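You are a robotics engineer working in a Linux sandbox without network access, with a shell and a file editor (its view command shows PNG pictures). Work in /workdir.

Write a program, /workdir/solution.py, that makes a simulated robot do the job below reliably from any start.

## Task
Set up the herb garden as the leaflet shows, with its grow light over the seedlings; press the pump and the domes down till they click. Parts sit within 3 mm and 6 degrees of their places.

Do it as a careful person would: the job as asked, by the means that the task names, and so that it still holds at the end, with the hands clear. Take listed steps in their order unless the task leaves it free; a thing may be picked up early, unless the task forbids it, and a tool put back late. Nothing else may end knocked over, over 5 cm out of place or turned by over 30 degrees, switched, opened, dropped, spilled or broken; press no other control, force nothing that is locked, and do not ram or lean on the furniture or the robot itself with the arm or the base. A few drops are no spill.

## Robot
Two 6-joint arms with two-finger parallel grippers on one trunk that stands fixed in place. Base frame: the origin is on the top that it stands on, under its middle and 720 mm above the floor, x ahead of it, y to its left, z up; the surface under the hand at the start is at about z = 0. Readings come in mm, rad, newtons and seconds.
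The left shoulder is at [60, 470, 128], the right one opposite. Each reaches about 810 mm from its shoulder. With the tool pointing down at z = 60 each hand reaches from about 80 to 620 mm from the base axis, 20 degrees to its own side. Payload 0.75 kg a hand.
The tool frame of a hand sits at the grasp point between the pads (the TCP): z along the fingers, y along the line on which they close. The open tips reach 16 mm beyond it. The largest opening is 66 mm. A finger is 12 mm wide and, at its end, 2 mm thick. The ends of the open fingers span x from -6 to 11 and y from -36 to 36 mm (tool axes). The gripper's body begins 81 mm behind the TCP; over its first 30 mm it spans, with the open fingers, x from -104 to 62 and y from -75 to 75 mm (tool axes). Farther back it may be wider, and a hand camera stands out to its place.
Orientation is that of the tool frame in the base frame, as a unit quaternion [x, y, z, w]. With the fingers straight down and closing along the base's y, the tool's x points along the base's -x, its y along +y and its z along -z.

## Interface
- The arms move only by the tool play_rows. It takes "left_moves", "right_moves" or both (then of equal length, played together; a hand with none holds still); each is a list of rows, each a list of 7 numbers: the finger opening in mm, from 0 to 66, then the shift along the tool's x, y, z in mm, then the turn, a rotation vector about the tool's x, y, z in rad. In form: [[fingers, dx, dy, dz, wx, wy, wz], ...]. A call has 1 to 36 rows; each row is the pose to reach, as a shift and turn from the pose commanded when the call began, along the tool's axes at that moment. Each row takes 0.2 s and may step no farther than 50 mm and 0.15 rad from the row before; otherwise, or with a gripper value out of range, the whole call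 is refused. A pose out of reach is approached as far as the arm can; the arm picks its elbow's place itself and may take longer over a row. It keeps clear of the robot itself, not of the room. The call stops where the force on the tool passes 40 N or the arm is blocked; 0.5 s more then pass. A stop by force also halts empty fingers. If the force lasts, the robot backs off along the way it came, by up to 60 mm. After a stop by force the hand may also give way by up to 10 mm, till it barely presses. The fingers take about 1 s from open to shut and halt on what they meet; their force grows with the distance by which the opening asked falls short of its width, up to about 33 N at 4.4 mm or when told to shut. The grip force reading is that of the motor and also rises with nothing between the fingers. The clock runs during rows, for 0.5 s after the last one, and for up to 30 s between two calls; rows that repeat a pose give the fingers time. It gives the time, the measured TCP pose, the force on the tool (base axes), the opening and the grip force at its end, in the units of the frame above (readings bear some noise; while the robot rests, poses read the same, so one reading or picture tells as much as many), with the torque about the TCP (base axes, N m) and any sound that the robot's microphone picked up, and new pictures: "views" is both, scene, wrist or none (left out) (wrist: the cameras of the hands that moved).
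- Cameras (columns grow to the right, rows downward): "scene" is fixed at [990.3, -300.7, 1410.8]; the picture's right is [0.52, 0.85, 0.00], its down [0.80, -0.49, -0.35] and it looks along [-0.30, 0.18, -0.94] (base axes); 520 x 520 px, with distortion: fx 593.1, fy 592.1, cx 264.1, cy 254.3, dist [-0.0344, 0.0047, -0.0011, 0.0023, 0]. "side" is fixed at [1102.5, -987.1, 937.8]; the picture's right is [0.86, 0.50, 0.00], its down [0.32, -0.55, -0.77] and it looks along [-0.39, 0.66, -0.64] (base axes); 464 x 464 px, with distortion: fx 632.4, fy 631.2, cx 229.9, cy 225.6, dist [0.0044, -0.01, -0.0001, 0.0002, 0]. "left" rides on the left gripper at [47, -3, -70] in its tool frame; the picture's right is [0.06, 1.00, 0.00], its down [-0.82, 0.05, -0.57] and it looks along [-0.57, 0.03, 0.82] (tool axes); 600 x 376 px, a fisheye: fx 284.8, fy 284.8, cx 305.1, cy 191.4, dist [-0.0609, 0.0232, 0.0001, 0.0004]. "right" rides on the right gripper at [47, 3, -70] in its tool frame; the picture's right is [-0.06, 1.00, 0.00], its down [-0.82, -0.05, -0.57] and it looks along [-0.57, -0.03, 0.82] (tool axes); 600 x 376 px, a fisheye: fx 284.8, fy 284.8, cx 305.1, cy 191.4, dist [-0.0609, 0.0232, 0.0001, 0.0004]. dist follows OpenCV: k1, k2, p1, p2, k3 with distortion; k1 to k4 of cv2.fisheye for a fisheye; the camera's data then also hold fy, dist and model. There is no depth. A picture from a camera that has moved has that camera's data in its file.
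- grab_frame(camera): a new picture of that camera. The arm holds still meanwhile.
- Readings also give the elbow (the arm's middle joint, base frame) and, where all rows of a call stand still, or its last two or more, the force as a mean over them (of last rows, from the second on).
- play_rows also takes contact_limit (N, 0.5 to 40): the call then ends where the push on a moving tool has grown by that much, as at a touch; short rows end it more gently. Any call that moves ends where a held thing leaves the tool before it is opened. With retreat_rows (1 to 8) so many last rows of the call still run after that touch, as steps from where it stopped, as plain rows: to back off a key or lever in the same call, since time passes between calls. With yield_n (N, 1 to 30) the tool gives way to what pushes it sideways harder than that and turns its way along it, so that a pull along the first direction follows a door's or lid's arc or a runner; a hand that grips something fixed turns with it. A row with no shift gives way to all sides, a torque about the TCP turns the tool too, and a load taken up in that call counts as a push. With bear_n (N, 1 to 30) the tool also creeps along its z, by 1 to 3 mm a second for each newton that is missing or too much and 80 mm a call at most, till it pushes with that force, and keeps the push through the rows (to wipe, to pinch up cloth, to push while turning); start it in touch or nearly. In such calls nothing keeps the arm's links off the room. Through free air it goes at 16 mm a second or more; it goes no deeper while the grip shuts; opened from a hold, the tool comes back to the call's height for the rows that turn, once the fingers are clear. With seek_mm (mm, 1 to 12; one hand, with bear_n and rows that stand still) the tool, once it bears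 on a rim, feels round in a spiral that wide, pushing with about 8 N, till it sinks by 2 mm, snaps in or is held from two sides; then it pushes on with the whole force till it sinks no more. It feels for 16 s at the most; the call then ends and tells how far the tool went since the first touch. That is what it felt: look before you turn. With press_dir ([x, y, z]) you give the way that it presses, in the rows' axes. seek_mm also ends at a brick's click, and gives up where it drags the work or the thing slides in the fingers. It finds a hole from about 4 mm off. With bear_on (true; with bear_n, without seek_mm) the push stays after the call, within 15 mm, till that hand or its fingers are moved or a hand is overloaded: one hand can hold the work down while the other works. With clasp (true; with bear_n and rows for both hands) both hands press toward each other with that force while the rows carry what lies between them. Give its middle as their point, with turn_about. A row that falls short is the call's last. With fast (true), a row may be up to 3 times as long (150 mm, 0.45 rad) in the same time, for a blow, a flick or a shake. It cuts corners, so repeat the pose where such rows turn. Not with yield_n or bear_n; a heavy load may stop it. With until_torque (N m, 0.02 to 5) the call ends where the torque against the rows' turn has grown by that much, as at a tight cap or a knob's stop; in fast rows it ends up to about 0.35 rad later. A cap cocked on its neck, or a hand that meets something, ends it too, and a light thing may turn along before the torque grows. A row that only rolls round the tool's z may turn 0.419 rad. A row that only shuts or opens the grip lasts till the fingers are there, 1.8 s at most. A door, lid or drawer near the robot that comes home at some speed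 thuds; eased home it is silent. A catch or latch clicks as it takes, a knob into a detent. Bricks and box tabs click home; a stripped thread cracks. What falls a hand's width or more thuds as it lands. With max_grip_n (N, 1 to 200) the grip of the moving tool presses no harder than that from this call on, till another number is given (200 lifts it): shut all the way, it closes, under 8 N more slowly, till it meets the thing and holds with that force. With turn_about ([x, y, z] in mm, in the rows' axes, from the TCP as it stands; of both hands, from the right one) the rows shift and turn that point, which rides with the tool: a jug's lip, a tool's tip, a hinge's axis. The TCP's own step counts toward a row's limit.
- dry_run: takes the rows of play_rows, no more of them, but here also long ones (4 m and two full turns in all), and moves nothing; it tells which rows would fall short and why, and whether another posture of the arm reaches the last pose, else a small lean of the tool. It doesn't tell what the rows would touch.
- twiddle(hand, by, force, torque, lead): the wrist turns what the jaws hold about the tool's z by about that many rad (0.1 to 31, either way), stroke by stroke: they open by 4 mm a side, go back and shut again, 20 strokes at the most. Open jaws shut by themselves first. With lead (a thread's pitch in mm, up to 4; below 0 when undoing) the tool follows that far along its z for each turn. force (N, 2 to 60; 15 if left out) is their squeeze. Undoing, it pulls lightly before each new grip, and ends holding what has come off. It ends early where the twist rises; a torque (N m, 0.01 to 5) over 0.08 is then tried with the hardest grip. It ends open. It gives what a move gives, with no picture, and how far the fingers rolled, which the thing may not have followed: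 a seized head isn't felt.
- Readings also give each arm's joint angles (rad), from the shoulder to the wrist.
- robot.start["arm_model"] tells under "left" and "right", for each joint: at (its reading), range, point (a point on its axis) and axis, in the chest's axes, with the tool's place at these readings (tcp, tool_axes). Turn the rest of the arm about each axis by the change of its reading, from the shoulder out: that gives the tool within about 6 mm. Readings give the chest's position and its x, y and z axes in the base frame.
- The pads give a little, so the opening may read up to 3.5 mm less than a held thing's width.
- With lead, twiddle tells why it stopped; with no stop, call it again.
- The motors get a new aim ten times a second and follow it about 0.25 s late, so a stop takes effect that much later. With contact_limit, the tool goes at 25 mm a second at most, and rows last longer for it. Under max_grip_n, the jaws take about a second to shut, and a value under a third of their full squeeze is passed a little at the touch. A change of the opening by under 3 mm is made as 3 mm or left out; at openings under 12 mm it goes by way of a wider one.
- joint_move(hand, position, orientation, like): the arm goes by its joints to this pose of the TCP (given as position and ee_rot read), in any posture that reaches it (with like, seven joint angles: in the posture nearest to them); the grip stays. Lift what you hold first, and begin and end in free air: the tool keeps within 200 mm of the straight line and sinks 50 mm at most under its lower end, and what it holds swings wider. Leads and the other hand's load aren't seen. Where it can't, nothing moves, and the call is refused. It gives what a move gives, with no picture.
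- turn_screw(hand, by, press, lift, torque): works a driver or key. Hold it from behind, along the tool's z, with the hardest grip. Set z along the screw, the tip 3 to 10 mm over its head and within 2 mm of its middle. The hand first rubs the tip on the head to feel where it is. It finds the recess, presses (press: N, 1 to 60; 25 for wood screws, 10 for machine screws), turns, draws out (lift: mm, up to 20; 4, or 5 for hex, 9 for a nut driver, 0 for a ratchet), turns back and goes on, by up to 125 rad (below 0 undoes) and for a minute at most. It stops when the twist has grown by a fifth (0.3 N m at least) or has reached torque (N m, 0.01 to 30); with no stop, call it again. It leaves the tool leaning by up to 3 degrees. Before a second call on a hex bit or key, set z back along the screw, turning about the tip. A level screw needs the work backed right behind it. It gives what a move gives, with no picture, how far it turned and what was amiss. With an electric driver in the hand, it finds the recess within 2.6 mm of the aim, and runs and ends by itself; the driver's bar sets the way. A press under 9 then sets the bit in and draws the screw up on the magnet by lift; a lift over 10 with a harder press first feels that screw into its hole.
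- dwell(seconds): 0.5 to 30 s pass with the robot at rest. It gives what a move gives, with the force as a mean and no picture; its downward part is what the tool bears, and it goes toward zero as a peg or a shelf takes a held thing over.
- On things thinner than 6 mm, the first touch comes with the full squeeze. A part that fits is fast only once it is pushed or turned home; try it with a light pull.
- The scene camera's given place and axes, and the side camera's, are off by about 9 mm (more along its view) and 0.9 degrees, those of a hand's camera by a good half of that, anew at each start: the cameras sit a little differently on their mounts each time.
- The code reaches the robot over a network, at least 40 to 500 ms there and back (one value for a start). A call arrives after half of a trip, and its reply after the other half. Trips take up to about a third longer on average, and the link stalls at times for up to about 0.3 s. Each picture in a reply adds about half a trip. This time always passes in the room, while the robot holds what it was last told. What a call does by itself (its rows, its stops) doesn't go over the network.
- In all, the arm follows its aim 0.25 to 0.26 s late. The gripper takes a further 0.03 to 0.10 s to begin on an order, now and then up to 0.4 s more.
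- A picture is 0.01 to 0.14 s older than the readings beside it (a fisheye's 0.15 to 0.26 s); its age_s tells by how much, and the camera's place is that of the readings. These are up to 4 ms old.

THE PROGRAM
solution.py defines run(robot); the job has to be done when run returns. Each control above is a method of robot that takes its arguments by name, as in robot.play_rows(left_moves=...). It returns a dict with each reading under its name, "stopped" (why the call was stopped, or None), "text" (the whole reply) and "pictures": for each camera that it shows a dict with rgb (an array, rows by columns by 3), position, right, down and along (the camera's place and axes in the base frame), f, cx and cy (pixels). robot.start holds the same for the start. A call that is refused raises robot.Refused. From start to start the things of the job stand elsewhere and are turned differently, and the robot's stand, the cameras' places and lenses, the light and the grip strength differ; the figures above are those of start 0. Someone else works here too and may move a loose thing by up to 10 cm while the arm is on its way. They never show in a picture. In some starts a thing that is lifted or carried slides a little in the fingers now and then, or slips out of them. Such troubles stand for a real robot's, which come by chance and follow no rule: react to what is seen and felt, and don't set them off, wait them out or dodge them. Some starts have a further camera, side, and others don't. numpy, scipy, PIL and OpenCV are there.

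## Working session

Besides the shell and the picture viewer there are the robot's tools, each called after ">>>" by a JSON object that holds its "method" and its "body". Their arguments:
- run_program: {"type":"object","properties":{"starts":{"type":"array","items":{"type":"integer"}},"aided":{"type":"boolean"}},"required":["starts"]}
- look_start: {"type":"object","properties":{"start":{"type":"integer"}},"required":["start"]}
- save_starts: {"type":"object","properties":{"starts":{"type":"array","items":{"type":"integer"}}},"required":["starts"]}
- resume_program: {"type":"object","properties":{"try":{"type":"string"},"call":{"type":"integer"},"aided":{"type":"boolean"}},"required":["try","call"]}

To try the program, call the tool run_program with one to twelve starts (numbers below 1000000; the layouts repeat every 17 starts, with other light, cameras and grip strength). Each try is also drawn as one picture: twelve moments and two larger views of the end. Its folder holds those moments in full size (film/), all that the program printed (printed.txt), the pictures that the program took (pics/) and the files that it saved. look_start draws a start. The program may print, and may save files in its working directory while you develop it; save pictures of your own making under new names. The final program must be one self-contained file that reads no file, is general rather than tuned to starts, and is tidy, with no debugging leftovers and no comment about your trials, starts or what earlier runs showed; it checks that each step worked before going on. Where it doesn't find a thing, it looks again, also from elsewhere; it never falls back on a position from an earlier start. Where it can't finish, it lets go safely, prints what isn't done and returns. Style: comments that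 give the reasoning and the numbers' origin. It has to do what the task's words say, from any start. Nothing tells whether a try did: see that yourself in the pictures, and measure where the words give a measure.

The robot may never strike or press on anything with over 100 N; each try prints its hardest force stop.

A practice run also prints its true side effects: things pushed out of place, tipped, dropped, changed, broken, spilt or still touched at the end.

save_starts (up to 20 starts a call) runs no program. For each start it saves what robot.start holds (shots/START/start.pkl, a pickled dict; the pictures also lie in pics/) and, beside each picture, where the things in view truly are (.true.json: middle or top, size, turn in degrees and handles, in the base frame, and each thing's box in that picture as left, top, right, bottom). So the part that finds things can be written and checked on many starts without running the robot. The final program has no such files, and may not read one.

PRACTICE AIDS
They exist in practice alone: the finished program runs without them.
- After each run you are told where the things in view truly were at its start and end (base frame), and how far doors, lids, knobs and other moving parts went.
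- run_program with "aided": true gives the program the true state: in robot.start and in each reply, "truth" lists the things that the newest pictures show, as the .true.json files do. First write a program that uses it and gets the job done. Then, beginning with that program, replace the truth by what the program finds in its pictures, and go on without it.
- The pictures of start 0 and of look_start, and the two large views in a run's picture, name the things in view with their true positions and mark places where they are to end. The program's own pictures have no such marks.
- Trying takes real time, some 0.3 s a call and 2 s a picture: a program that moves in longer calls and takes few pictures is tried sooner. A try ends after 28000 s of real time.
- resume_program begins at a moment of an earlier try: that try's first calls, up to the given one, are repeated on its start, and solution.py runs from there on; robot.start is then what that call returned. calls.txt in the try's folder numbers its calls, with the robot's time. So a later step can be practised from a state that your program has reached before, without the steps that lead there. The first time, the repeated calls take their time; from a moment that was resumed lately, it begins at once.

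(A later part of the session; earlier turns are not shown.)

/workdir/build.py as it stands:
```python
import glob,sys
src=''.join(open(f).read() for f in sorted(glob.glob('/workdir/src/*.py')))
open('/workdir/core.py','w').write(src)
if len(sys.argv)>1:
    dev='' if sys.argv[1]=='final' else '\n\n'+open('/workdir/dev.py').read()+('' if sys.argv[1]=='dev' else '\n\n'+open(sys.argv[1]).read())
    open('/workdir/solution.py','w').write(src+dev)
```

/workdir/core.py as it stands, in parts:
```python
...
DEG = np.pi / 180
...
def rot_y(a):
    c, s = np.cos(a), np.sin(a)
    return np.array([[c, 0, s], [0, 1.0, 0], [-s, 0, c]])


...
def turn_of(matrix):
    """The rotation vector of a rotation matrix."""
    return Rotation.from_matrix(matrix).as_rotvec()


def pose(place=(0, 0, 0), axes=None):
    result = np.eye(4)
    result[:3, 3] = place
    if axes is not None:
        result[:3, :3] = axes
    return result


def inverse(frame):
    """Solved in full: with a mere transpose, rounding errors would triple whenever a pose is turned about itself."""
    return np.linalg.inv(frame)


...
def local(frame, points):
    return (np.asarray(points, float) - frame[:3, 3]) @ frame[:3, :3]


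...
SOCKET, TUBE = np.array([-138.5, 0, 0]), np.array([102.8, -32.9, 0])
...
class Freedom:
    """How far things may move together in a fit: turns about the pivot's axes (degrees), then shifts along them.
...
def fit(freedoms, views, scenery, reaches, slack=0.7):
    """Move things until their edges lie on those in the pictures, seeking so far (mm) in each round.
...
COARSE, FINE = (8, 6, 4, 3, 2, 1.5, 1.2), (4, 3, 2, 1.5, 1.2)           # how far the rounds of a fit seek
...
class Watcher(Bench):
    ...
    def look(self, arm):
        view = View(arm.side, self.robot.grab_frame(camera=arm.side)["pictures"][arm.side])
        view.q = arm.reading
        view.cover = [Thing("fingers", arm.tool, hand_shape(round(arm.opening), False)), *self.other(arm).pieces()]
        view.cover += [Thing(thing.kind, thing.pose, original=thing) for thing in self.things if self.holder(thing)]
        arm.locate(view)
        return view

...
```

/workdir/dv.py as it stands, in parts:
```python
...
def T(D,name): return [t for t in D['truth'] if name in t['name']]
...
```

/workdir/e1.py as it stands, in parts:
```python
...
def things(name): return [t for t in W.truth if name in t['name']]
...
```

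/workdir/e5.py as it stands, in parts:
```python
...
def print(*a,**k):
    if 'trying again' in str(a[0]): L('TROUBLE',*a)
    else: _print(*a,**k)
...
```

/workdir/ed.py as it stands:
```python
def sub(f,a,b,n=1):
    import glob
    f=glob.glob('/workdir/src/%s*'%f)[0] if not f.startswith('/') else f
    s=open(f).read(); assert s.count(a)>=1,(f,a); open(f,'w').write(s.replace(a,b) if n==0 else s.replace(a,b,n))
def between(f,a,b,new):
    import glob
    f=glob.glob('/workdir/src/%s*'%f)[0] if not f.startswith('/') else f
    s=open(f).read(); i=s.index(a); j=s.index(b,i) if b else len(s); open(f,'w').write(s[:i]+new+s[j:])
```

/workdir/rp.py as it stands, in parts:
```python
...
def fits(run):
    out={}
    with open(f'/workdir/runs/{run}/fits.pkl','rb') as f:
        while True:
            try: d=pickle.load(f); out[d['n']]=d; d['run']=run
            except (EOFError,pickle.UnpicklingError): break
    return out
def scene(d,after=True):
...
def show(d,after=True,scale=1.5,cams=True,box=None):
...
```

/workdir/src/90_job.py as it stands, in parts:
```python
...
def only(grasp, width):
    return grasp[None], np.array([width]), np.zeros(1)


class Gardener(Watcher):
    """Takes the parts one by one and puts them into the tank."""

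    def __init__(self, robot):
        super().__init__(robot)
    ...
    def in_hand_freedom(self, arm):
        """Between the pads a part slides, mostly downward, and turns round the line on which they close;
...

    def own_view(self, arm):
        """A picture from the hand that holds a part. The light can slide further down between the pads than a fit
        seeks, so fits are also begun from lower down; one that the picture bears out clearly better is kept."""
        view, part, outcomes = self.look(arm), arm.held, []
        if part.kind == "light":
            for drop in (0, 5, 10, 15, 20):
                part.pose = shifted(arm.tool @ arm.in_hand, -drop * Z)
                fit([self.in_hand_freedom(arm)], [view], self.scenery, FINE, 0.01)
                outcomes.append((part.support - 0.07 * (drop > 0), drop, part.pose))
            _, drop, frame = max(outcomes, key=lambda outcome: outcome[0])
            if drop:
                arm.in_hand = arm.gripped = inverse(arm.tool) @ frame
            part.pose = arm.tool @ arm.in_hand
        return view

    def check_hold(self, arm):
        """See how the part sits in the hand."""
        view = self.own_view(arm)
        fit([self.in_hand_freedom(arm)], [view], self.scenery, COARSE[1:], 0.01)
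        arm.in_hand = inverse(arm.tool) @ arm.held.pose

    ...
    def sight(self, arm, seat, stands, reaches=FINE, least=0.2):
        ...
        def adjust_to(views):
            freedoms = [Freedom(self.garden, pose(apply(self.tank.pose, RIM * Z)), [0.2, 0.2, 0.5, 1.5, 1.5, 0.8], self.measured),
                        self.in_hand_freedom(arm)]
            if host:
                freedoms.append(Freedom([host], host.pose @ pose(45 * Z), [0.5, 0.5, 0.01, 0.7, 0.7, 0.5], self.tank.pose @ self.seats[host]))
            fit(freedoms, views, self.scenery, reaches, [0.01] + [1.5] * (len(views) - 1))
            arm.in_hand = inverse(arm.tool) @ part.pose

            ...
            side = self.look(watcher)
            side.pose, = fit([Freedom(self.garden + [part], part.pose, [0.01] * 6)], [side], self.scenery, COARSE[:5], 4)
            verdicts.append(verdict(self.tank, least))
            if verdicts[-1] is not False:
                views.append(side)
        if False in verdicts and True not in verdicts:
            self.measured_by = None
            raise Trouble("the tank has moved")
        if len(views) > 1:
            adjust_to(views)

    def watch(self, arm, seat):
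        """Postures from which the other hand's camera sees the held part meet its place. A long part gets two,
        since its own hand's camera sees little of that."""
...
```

View /tmp/a.png

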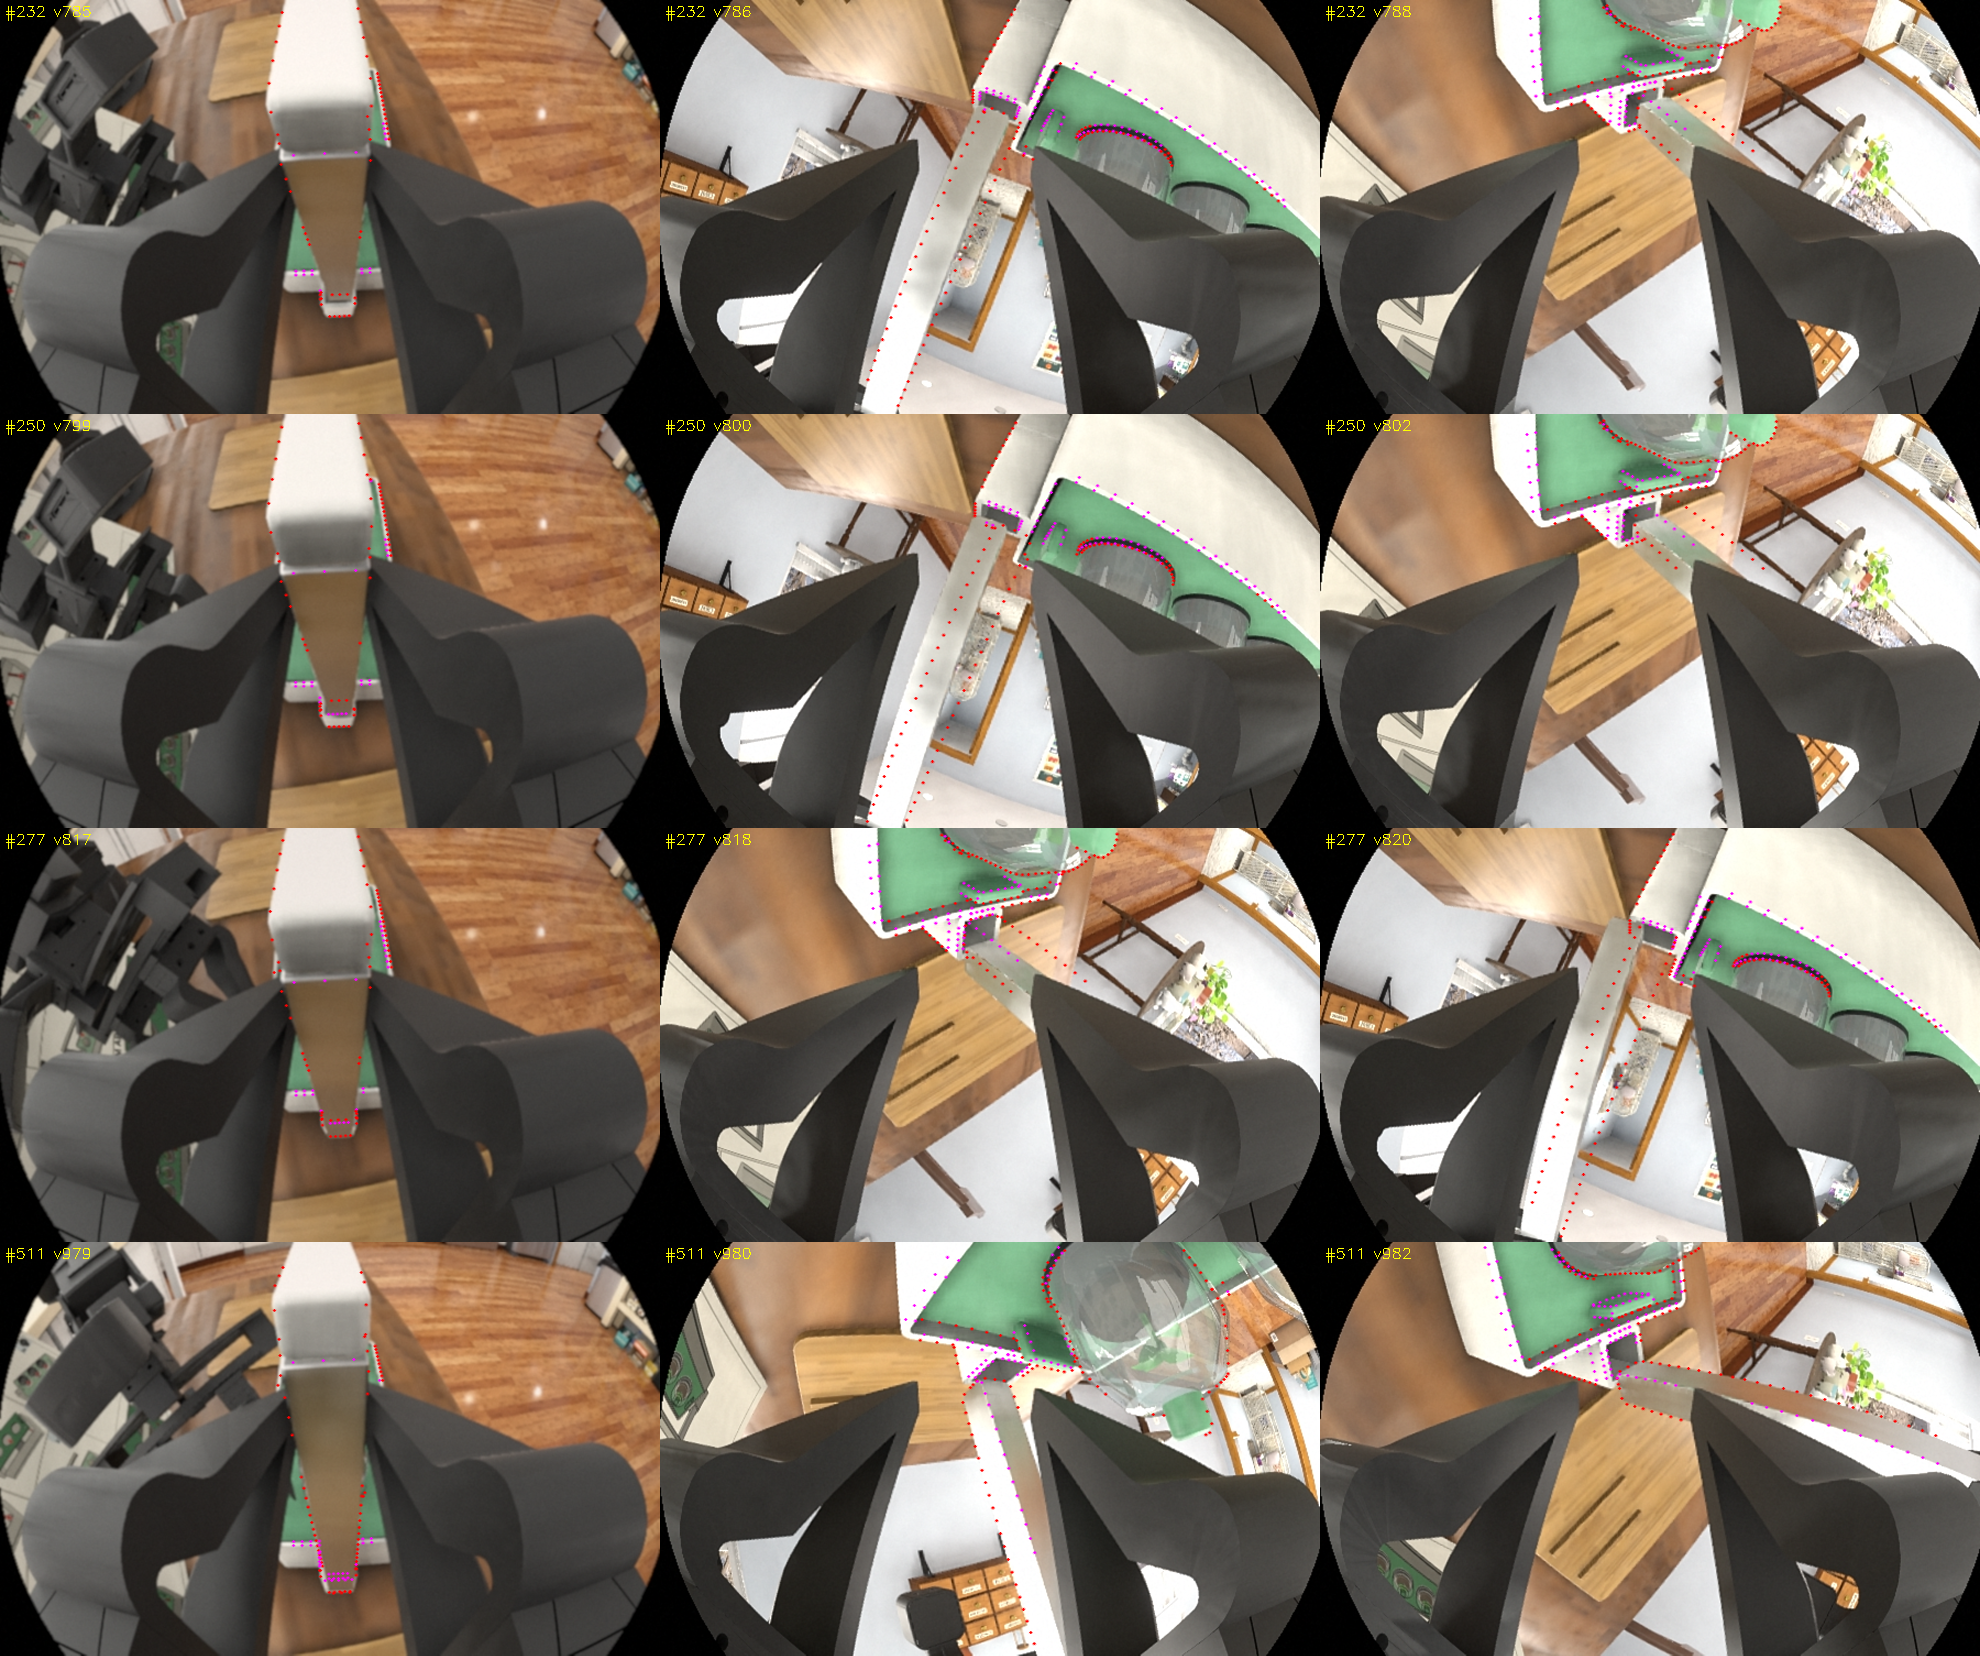

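```bash
cd /workdir && cat > /tmp/b.py <<'E'
from rp import *
import sys
for run in sys.argv[1:]:
    F=fits(run); print(run)
    for n,d in F.items():
        if len(d['views'])<2 or len(d['freedoms'])!=2: continue
        kinds=[d['things'][f[0][0]][0] for f in d['freedoms']]
        if kinds[1]!='light' or d['freedoms'][1][2][4]!=0.5: continue
        V,S,FR=scene(d,after=False); part=FR[1].things[0]; P0=part.pose; piv=FR[1].pivot; out=[]
        tank=FR[0].things[0]
        for a in (0,-2,2,-4,4,-6,6):
            part.pose=piv@pose(axes=rot_y(a*DEG))@inverse(piv)@P0
            f=Freedom([part],piv,[3,5,3,1,.5,3],P0)
            fit([f],V,S,FINE,[0.01]+[1.5]*(len(V)-1))
            out.append((part.support,a,part.pose))
        b=max(out,key=lambda o:o[0]-0.02*(o[1]!=0)); after=d['things'][d['freedoms'][1][0][0]][2]
        loc=lambda P:local(tank.pose,P[:3,3])-SOCKET
        tl=lambda P:(turn_of(piv[:3,:3].T@P[:3,:3]@tank.pose[:3,:3].T@piv[:3,:3])/DEG)[1]
        print(d['calls'],len(V),'was',loc(after).round(1),'now',loc(b[2]).round(1),b[1],np.round([o[0] for o in out],2))
E
./py /tmp/b.py 021_start1025 021_start1013 021_start1024 2>&1 | cut -c1-130
```

```text
021_start1025
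775 3 was [ -2.3  -1.9 163.1] now [ -1.9  -2.1 163.3] -4 [0.45 0.78 0.44 0.78 0.49 0.78 0.48]
780 3 was [ 2.1 -1.4 98.6] now [ 0.8 -1.9 98.9] -4 [0.56 0.76 0.43 0.76 0.43 0.37 0.46]
788 3 was [ 4.6 -1.9 91. ] now [-1.  -2.1 91.3] -2 [0.58 0.77 0.46 0.77 0.44 0.45 0.42]
795 3 was [-1.5  2.4 90.3] now [-5.3  1.5 90.9] -2 [0.5  0.75 0.44 0.66 0.47 0.42 0.43]
802 3 was [ 9.1 -1.9 91.2] now [-3.4 -1.7 91.5] -6 [0.48 0.53 0.45 0.73 0.44 0.74 0.47]
808 3 was [-0.2  0.6 84.6] now [-12.4  -0.4  85.9] -4 [0.49 0.52 0.47 0.76 0.42 0.67 0.43]
813 3 was [ 1.9 -1.9 89.4] now [-11.4  -1.5  90.4] -4 [0.44 0.55 0.46 0.74 0.42 0.69 0.43]
820 3 was [ 1.2  0.5 84.7] now [-14.   -0.2  86.1] -4 [0.44 0.42 0.48 0.75 0.44 0.74 0.45]
825 3 was [ 1.  -1.7 89.2] now [-16.4  -1.9  90.4] -6 [0.43 0.45 0.47 0.72 0.46 0.72 0.47]
833 3 was [ 1.2  0.1 84.3] now [-16.    0.5  86.2] -4 [0.47 0.44 0.45 0.73 0.45 0.73 0.46]
838 3 was [-0.2 -2.6 90. ] now [-16.8  -3.   91.5] -6 [0.47 0.47 0.48 0.67 0.48 0.68 0.49]
846 3 was [ 1.6 -1.5 84.3] now [-15.9  -1.9  85.9] -4 [0.46 0.41 0.43 0.74 0.43 0.74 0.44]
851 3 was [-1.1  1.  93.1] now [-16.7   1.3  94.5] -6 [0.46 0.48 0.5  0.72 0.49 0.75 0.48]
859 3 was [ 1.5  1.4 84.7] now [-15.5   1.4  86.2] -4 [0.47 0.43 0.48 0.75 0.47 0.75 0.47]
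864 3 was [ 0.  -1.9 92. ] now [-15.9  -1.2  93.3] -6 [0.45 0.45 0.47 0.69 0.49 0.74 0.47]
872 3 was [ 1.4  1.6 84.6] now [-13.9   1.1  85.8] -4 [0.44 0.42 0.48 0.74 0.44 0.74 0.48]
877 3 was [ 1.5  0.9 91.5] now [-16.3   0.6  92.8] -6 [0.43 0.43 0.5  0.66 0.45 0.7  0.48]
884 3 was [-0.1 -1.3 84.4] now [-19.7  -2.2  86.1] -6 [0.46 0.46 0.49 0.71 0.46 0.72 0.48]
889 3 was [-2.1 -4.5 93.2] now [-17.9  -4.3  94.9] -6 [0.46 0.47 0.47 0.69 0.47 0.7  0.45]
894 3 was [ 4.8 -0.8 91.3] now [-14.1  -1.3  92.7] -6 [0.46 0.43 0.48 0.69 0.46 0.72 0.46]
900 3 was [ 3.7 -0.8 83.9] now [-15.6  -1.4  85.9] -4 [0.43 0.42 0.45 0.74 0.46 0.74 0.41]
905 3 was [-2.3  1.  87.4] now [-21.2   0.6  89.2] -6 [0.43 0.53 0.51 0.71 0.47 0.73 0.43]
912 3 was [ 0.7  0.2 84.7] now [-19.   -1.   86.3] -4 [0.51 0.48 0.52 0.72 0.46 0.72 0.47]
917 3 was [ 1.  -0.3 88.3] now [-17.5  -0.4  90.1] -6 [0.45 0.49 0.47 0.68 0.44 0.69 0.49]
923 3 was [ 0.7  2.1 84.6] now [-17.3   3.   86.3] -6 [0.5  0.46 0.48 0.55 0.46 0.72 0.49]
928 3 was [-1.1 -1.3 89.5] now [-18.2  -2.   91.1] -4 [0.47 0.48 0.47 0.72 0.46 0.71 0.44]
936 3 was [-0.3 -2.6 84.4] now [-19.9  -3.8  86. ] -4 [0.45 0.5  0.49 0.71 0.48 0.7  0.47]
946 3 was [ -7.7  -4.2 158.4] now [-23.   -3.3 160.7] -4 [0.51 0.54 0.56 0.71 0.49 0.71 0.46]
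951 3 was [  7.3  -1.3 102.8] now [-11.4  -1.2 103.8] -6 [0.54 0.51 0.5  0.61 0.45 0.7  0.46]
958 3 was [-0.5  0.5 91. ] now [-17.7   1.   92.3] -6 [0.48 0.48 0.49 0.56 0.46 0.7  0.51]
965 3 was [ 0.5 -0.9 92.4] now [-17.3  -0.7  93.8] -6 [0.5  0.47 0.48 0.69 0.47 0.73 0.48]
970 3 was [ 0.9 -1.1 84.3] now [-16.6  -0.9  85.7] -4 [0.48 0.46 0.49 0.73 0.47 0.73 0.47]
975 3 was [ 0.2 -2.3 90.4] now [-17.2  -2.4  91.8] -6 [0.49 0.47 0.45 0.66 0.5  0.75 0.49]
982 3 was [-16.6  -2.4  85.1] now [-16.4  -2.7  85. ] -2 [0.54 0.75 0.49 0.75 0.49 0.74 0.46]
987 3 was [ 9.9  1.1 92.3] now [ 1.   0.3 92.6] -4 [0.53 0.71 0.53 0.72 0.53 0.54 0.46]
992 3 was [-7.2 -1.3 91.7] now [-7.2 -1.5 91.9] 0 [0.7  0.71 0.49 0.71 0.54 0.44 0.49]
999 3 was [ 7.3 -0.9 91.1] now [ 0.  -1.4 91. ] -2 [0.51 0.68 0.51 0.67 0.46 0.45 0.45]
1007 3 was [-6.9 -0.6 84.5] now [-6.4 -0.4 84.6] -2 [0.61 0.73 0.49 0.72 0.52 0.43 0.49]
1012 3 was [ 1.1 -2.2 95.1] now [ 1.  -2.2 95.1] 0 [0.7  0.7  0.51 0.41 0.46 0.41 0.49]
1020 3 was [ 6.7  0.2 80.4] now [ 1.6 -0.3 80.5] -2 [0.56 0.74 0.48 0.74 0.49 0.73 0.47]
1030 3 was [-0.6 -0.3 29.8] now [ 0.1 -0.4 29.9] -2 [0.6  0.72 0.58 0.71 0.54 0.71 0.48]
021_start1013
824 3 was [  1.8   2.  161.7] now [  1.8   2.  161.4] 0 [0.68 0.68 0.68 0.48 0.43 0.39 0.48]
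831 3 was [  0.1  -0.4 104.1] now [  0.  -1. 104.] 0 [0.76 0.7  0.77 0.42 0.77 0.38 0.39]
842 3 was [ 0.8 -0.9 91.9] now [ 0.8 -1.1 91.6] 0 [0.73 0.69 0.73 0.41 0.73 0.4  0.39]
852 3 was [ 1.9  0.4 80.3] now [ 1.8  0.1 80.1] 0 [0.77 0.76 0.77 0.46 0.77 0.45 0.4 ]
859 3 was [ 0.4  0.8 76.6] now [ 0.5  0.2 76.5] 0 [0.78 0.78 0.78 0.47 0.78 0.45 0.44]
870 3 was [ 0.   1.8 29.7] now [-0.   1.8 29.5] 0 [0.79 0.78 0.79 0.65 0.79 0.44 0.79]
021_start1024
838 3 was [ -0.8  -2.6 147.7] now [ -1.1  -1.8 147.6] 0 [0.68 0.68 0.67 0.53 0.54 0.55 0.53]
845 3 was [-0.6  1.8 95.4] now [-0.4  2.1 95.4] 0 [0.67 0.67 0.67 0.51 0.6  0.49 0.41]
855 3 was [ 0.9  0.4 88.9] now [ 1.  -0.3 89.1] 0 [0.66 0.66 0.67 0.46 0.55 0.47 0.43]
864 3 was [ 0.8 -2.  80.1] now [ 0.8 -1.8 80.2] 0 [0.71 0.71 0.71 0.5  0.56 0.44 0.4 ]
875 3 was [ 1.1 -1.9 28.2] now [ 1.1 -1.9 28.1] 0 [0.71 0.71 0.71 0.71 0.71 0.7  0.72]
```

```bash
cd /workdir && python3 - <<'E'
from ed import *
import re
s=open('src/90_job.py').read()
a=s.index('    def own_view(self, arm):'); b=s.index('    def check_hold(self, arm):')
new='''    def follow_slip(self, arm, views, moves):
        """The light can slide and turn between the pads by more than a fit seeks, and its post has edges enough for a fit to
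        catch on a wrong one. So fits are also begun after each of these moves; one that is borne out clearly better is kept."""
        part, merits, frames = arm.held, [], []
        if part.kind != "light":
            return
        for move in (np.eye(4), *moves):
            part.pose = move @ arm.tool @ arm.in_hand
            fit([self.in_hand_freedom(arm)], views, self.scenery, FINE, slacks(views))
            merits.append(part.support - 0.07 * bool(merits))
            frames.append(part.pose)
        if np.argmax(merits):
            arm.in_hand = arm.gripped = inverse(arm.tool) @ frames[np.argmax(merits)]
        part.pose = arm.tool @ arm.in_hand

    def own_view(self, arm):
        """A picture from the hand that holds a part."""
        view = self.look(arm)
        self.follow_slip(arm, [view], [pose(-drop * Z) for drop in (5, 10, 15, 20)])
        return view

'''
s=s[:a]+new+s[b:]
s=s.replace('''    return grasp[None], np.array([width]), np.zeros(1)
''','''    return grasp[None], np.array([width]), np.zeros(1)


def slacks(views):
    """How far (mm) the cameras may give way in a fit of a held part: not its own hand's, which comes first."""
    return [0.01] + [1.5] * (len(views) - 1)
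''')
s=s.replace('reaches, [0.01] + [1.5] * (len(views) - 1))','reaches, slacks(views))')
s=s.replace('''        if len(views) > 1:
            adjust_to(views)
''','''        if len(views) > 1:
            pads = self.in_hand_freedom(arm).pivot
            self.follow_slip(arm, views, [pads @ pose(axes=rot_y(angle * DEG)) @ inverse(pads) for angle in (-2, 2, -4, 4, -6, 6)])
            adjust_to(views)
''')
open('src/90_job.py','w').write(s)
E
grep -n "slacks" src/90_job.py; python3 build.py && python3 mock.py 5 | tail -2; awk '/step 13/{f=1} f' runs/021_start1013/log.txt | grep -v "fit#" | cut -c1-150 | head -50; awk '/step 10/{f=1} /step 11/{f=0} f' runs/021_start1018/log.txt | grep -v "fit#" | cut -c1-150 | head -70
```

```text
18:def slacks(views):
102:            fit([self.in_hand_freedom(arm)], views, self.scenery, FINE, slacks(views))
258:            fit(freedoms, views, self.scenery, reaches, slacks(views))
5 done in 14 calls 625 pics 201 t 979 cpu 24
 769 1553 ######## step 13 light cpu 62
 769 1553 =plan [L [[ 57.5 -11.5 205. ] ?] [[555.7  -8.1 447.8] [[  0.    6.4 145.8] ?]]]
 769 1553 lift L light[465.3 391.3  14.2] [[ 57.5 -11.5 205. ] ?]
 788 1608  =grip opening 15.4 lean 1 camup 0.0 at [ 60.  -2. 205.]
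 790 1609 hand_over L [555.7  -8.1 447.8] [  0.    6.4 145.8] ?
 807 1646  =grip opening 17.1 lean 108 camup 0.2 at [  0.  -3. 143.]
 811 1653 insert R [-138.5    0.    29.5]
 818 1691  =watch 2
 824 1708  =sight off [  1.8   2.  132.2] tilt [ 0.4 -0.6  0.3] w 17.1 slip [-1.6 -0.2  0.3]
 831 1728  =sight off [ 0.2 -0.2 74.7] tilt [-0.6 -0.5  0.1] w 17.1 slip [-1.1 -0.2  0.5]
 835 1734  enter R [-138.5    0.    29.5] [[-0.9  0.2  1.9  2.2  0.3 -0.1] [-0.3  1.   0.6 -1.3  1.5 -1.8]] 55.50
 842 1754   =sight off [ 0.9 -0.9 62.4] tilt [-0.4  0.1  0.7] w 17.1 slip [-0.2 -0.7  0.8]
 847 1763   tap [-0.1  1.2  2.4]
 852 1777    =sight off [ 2.   0.5 50.9] tilt [ 0.2 -0.4 -0.4] w 17.1 slip [-1.  -0.4  0.7]
 852 1777   =reached 51.0
 853 1780    =lower False [ 1.4  0.2 51. ]
 859 1796     =sight off [ 0.4  0.9 47.2] tilt [ 0.7  0.  -0.3] w 17.1 slip [-3.6 -1.3  0.8]
 859 1796    =reached 47.3
 860 1799    =push -5.0 [517.3 -51.5 213.5] F[6.4, 7.2, 2.8]
 865 1808    =lower False [0.2 1.  4. ]
 870 1823     =sight off [0.  1.9 0.4] tilt [ 0.9  0.3 -0.1] w 17.1 slip [-6.4 -2.7  0.7]
 870 1823    =reached 0.6
 871 1825   =press_home True h 0.6
 879 1840 =sits True off [-1.2 -0.6  1.2] tilt [-0.9  0.9 -0.6] 
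 880 1844 cpu 81.135835696
 482  930 ######## step 10 dome cpu 40
 482  930 =plan [L [[ 8.6  8.6 63.2] 13.60] None]
 482  930 lift L dome[471.6 286.4  39.6] [[ 8.6  8.6 63.2] 13.60]
 496  963  =grip opening 12.2 lean 54 camup 0.8 at [ 2.  2. 59.]
 498  965 insert L [-68.   0.  83.]
 501  983  =watch 1
 503  983  =sight off [ 1.5 -0.1 49. ] tilt [ 1.6 -0.8 -0.1] w 12.2 slip [ 1.1 -1.1  1.9]
 506  986  =sight off [ 0.7  0.8 36.8] tilt [ 1.1 -1.6 -0. ] w 12.2 slip [-0.2 -0.3  2.6]
 509  991  enter L [-68.   0.  83.] [[ 0.4  0.4  1.6  1.1  0.9 -1.1]] 12
 512  993   =sight off [-0.3  1.3 22.5] tilt [ 0.2  0.4 -0. ] w 12.2 slip [-0.3 -0.1  2.8]
 518 1003   tap [ 0.2 -0.7  5.6]
 518 1003   =reached 11.1
 521 1004   =sight off [ 2.8  0.8 15.2] tilt [ 1.1 -1.4  0.2] w 12.2 slip [-1.7  0.9  2.5]
 524 1010   tap [ 0.8 -0.4  6.5]
 524 1010   =reached 12.0
 527 1011   =sight off [ 0.5  1.1 15.2] tilt [ 0.3 -0.4  0.1] w 12.2 slip [-2.   0.9  2.2]
 530 1017   tap [0.9 0.7 5. ]
 530 1017   =reached 10.3
 533 1018   =sight off [ 1.8 -1.2 15.3] tilt [ 0.3 -0.6  0. ] w 12.2 slip [-2.2  1.4  2.5]
 537 1025   tap [0.2 0.5 5.9]
 537 1025   =reached 11.1
 540 1027   =sight off [ 1.1  0.6 18.6] tilt [-0.1 -0.1 -0. ] w 12.2 slip [-2.5  1.5  2.4]
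 542 1031   tap [ 0.4 -0.2  7.5]
 542 1031   =reached 13.1
 545 1032   =sight off [ 1.1  0.2 18.1] tilt [-0.1  0.1 -0.1] w 12.2 slip [-2.3  1.4  2.2]
 546 1035   tap [-0.3 -0.   6.1]
 546 1035   =reached 11.3
 549 1037   =sight off [-1.3 -0.8 25.6] tilt [-1.   0.9 -0.1] w 12.2 slip [-1.6  1.1  2.7]
 553 1044   tap [ 1.  -1.4  4.8]
 553 1044   =reached 10.6
 556 1045   =sight off [ 4.5 -1.  12.3] tilt [ 1.3 -1.4  0. ] w 12.2 slip [-3.3  2.   2.1]
 560 1049   =sight off [-1.5 -5.2 20.6] tilt [-2.6  2.1  0.2] w 12.2 slip [-0.5  0.1  3.1]
 566 1056   =sight off [ 3.9 -0.1 15.4] tilt [ 2.1 -2.  -0.1] w 12.2 slip [-3.1  1.8  1.7]
 570 1063   tap [-1.  -0.8  3.3]
 570 1063   =reached 8.4
 571 1064    =lower False [-0.6 -0.7 11.6]
 572 1066   =press_home False h 10.6
 575 1067   =sight off [-1.2  2.7 18.1] tilt [ 0.4 -0.4 -0.3] w 12.2 slip [-3.7  1.9  2.5]
 579 1074   tap [-0.2  0.5  6.2]
 579 1074   =reached 11.4
 582 1076   =sight off [ 3.1  0.  17.2] tilt [-0.6  0.4 -0. ] w 12.2 slip [-2.7  1.5  2.1]
 587 1084   tap [ 0.3  0.2 -0.8]
 587 1084   =reached 4.2
 588 1085    =lower False [ 0.6 -0.6  4.2]
 589 1086    =push -7.0 [497.9 -67.5 146.4] F[-1.0, 2.5, 5.4]
 590 1088    =push -12.0 [497.5 -67.1 146.3] F[-1.8, 3.4, 10.5]
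 591 1090    =push -16.0 [497.8 -67.  146.9] F[4.7, -9.3, 16.8]
 592 1091       REPLY None ['heard: snap']
 592 1091    =push -20.0 [497.6 -66.6 145.3] F[0.0, 3.4, 16.7]
 593 1092   =press_home True h 0.0
 601 1106 =sits True off [ 0.9 -0.6 -1.4] tilt [-0.1 -0.2 -0.1] 
```

```bash
cd /workdir && cat > /tmp/a.py <<'E'
from rp import *
F=fits('021_start1018')
rows=[]
for n,d in F.items():
    if len(d['views'])==2 and d['calls'] in (512,527,545,560):
        rows.append(np.hstack(show(d,scale=2.2,box=(110,20,500,270))))
cv2.imwrite('/tmp/a.png',np.vstack(rows))
E
./py /tmp/a.py
```

```text
(no output)
```

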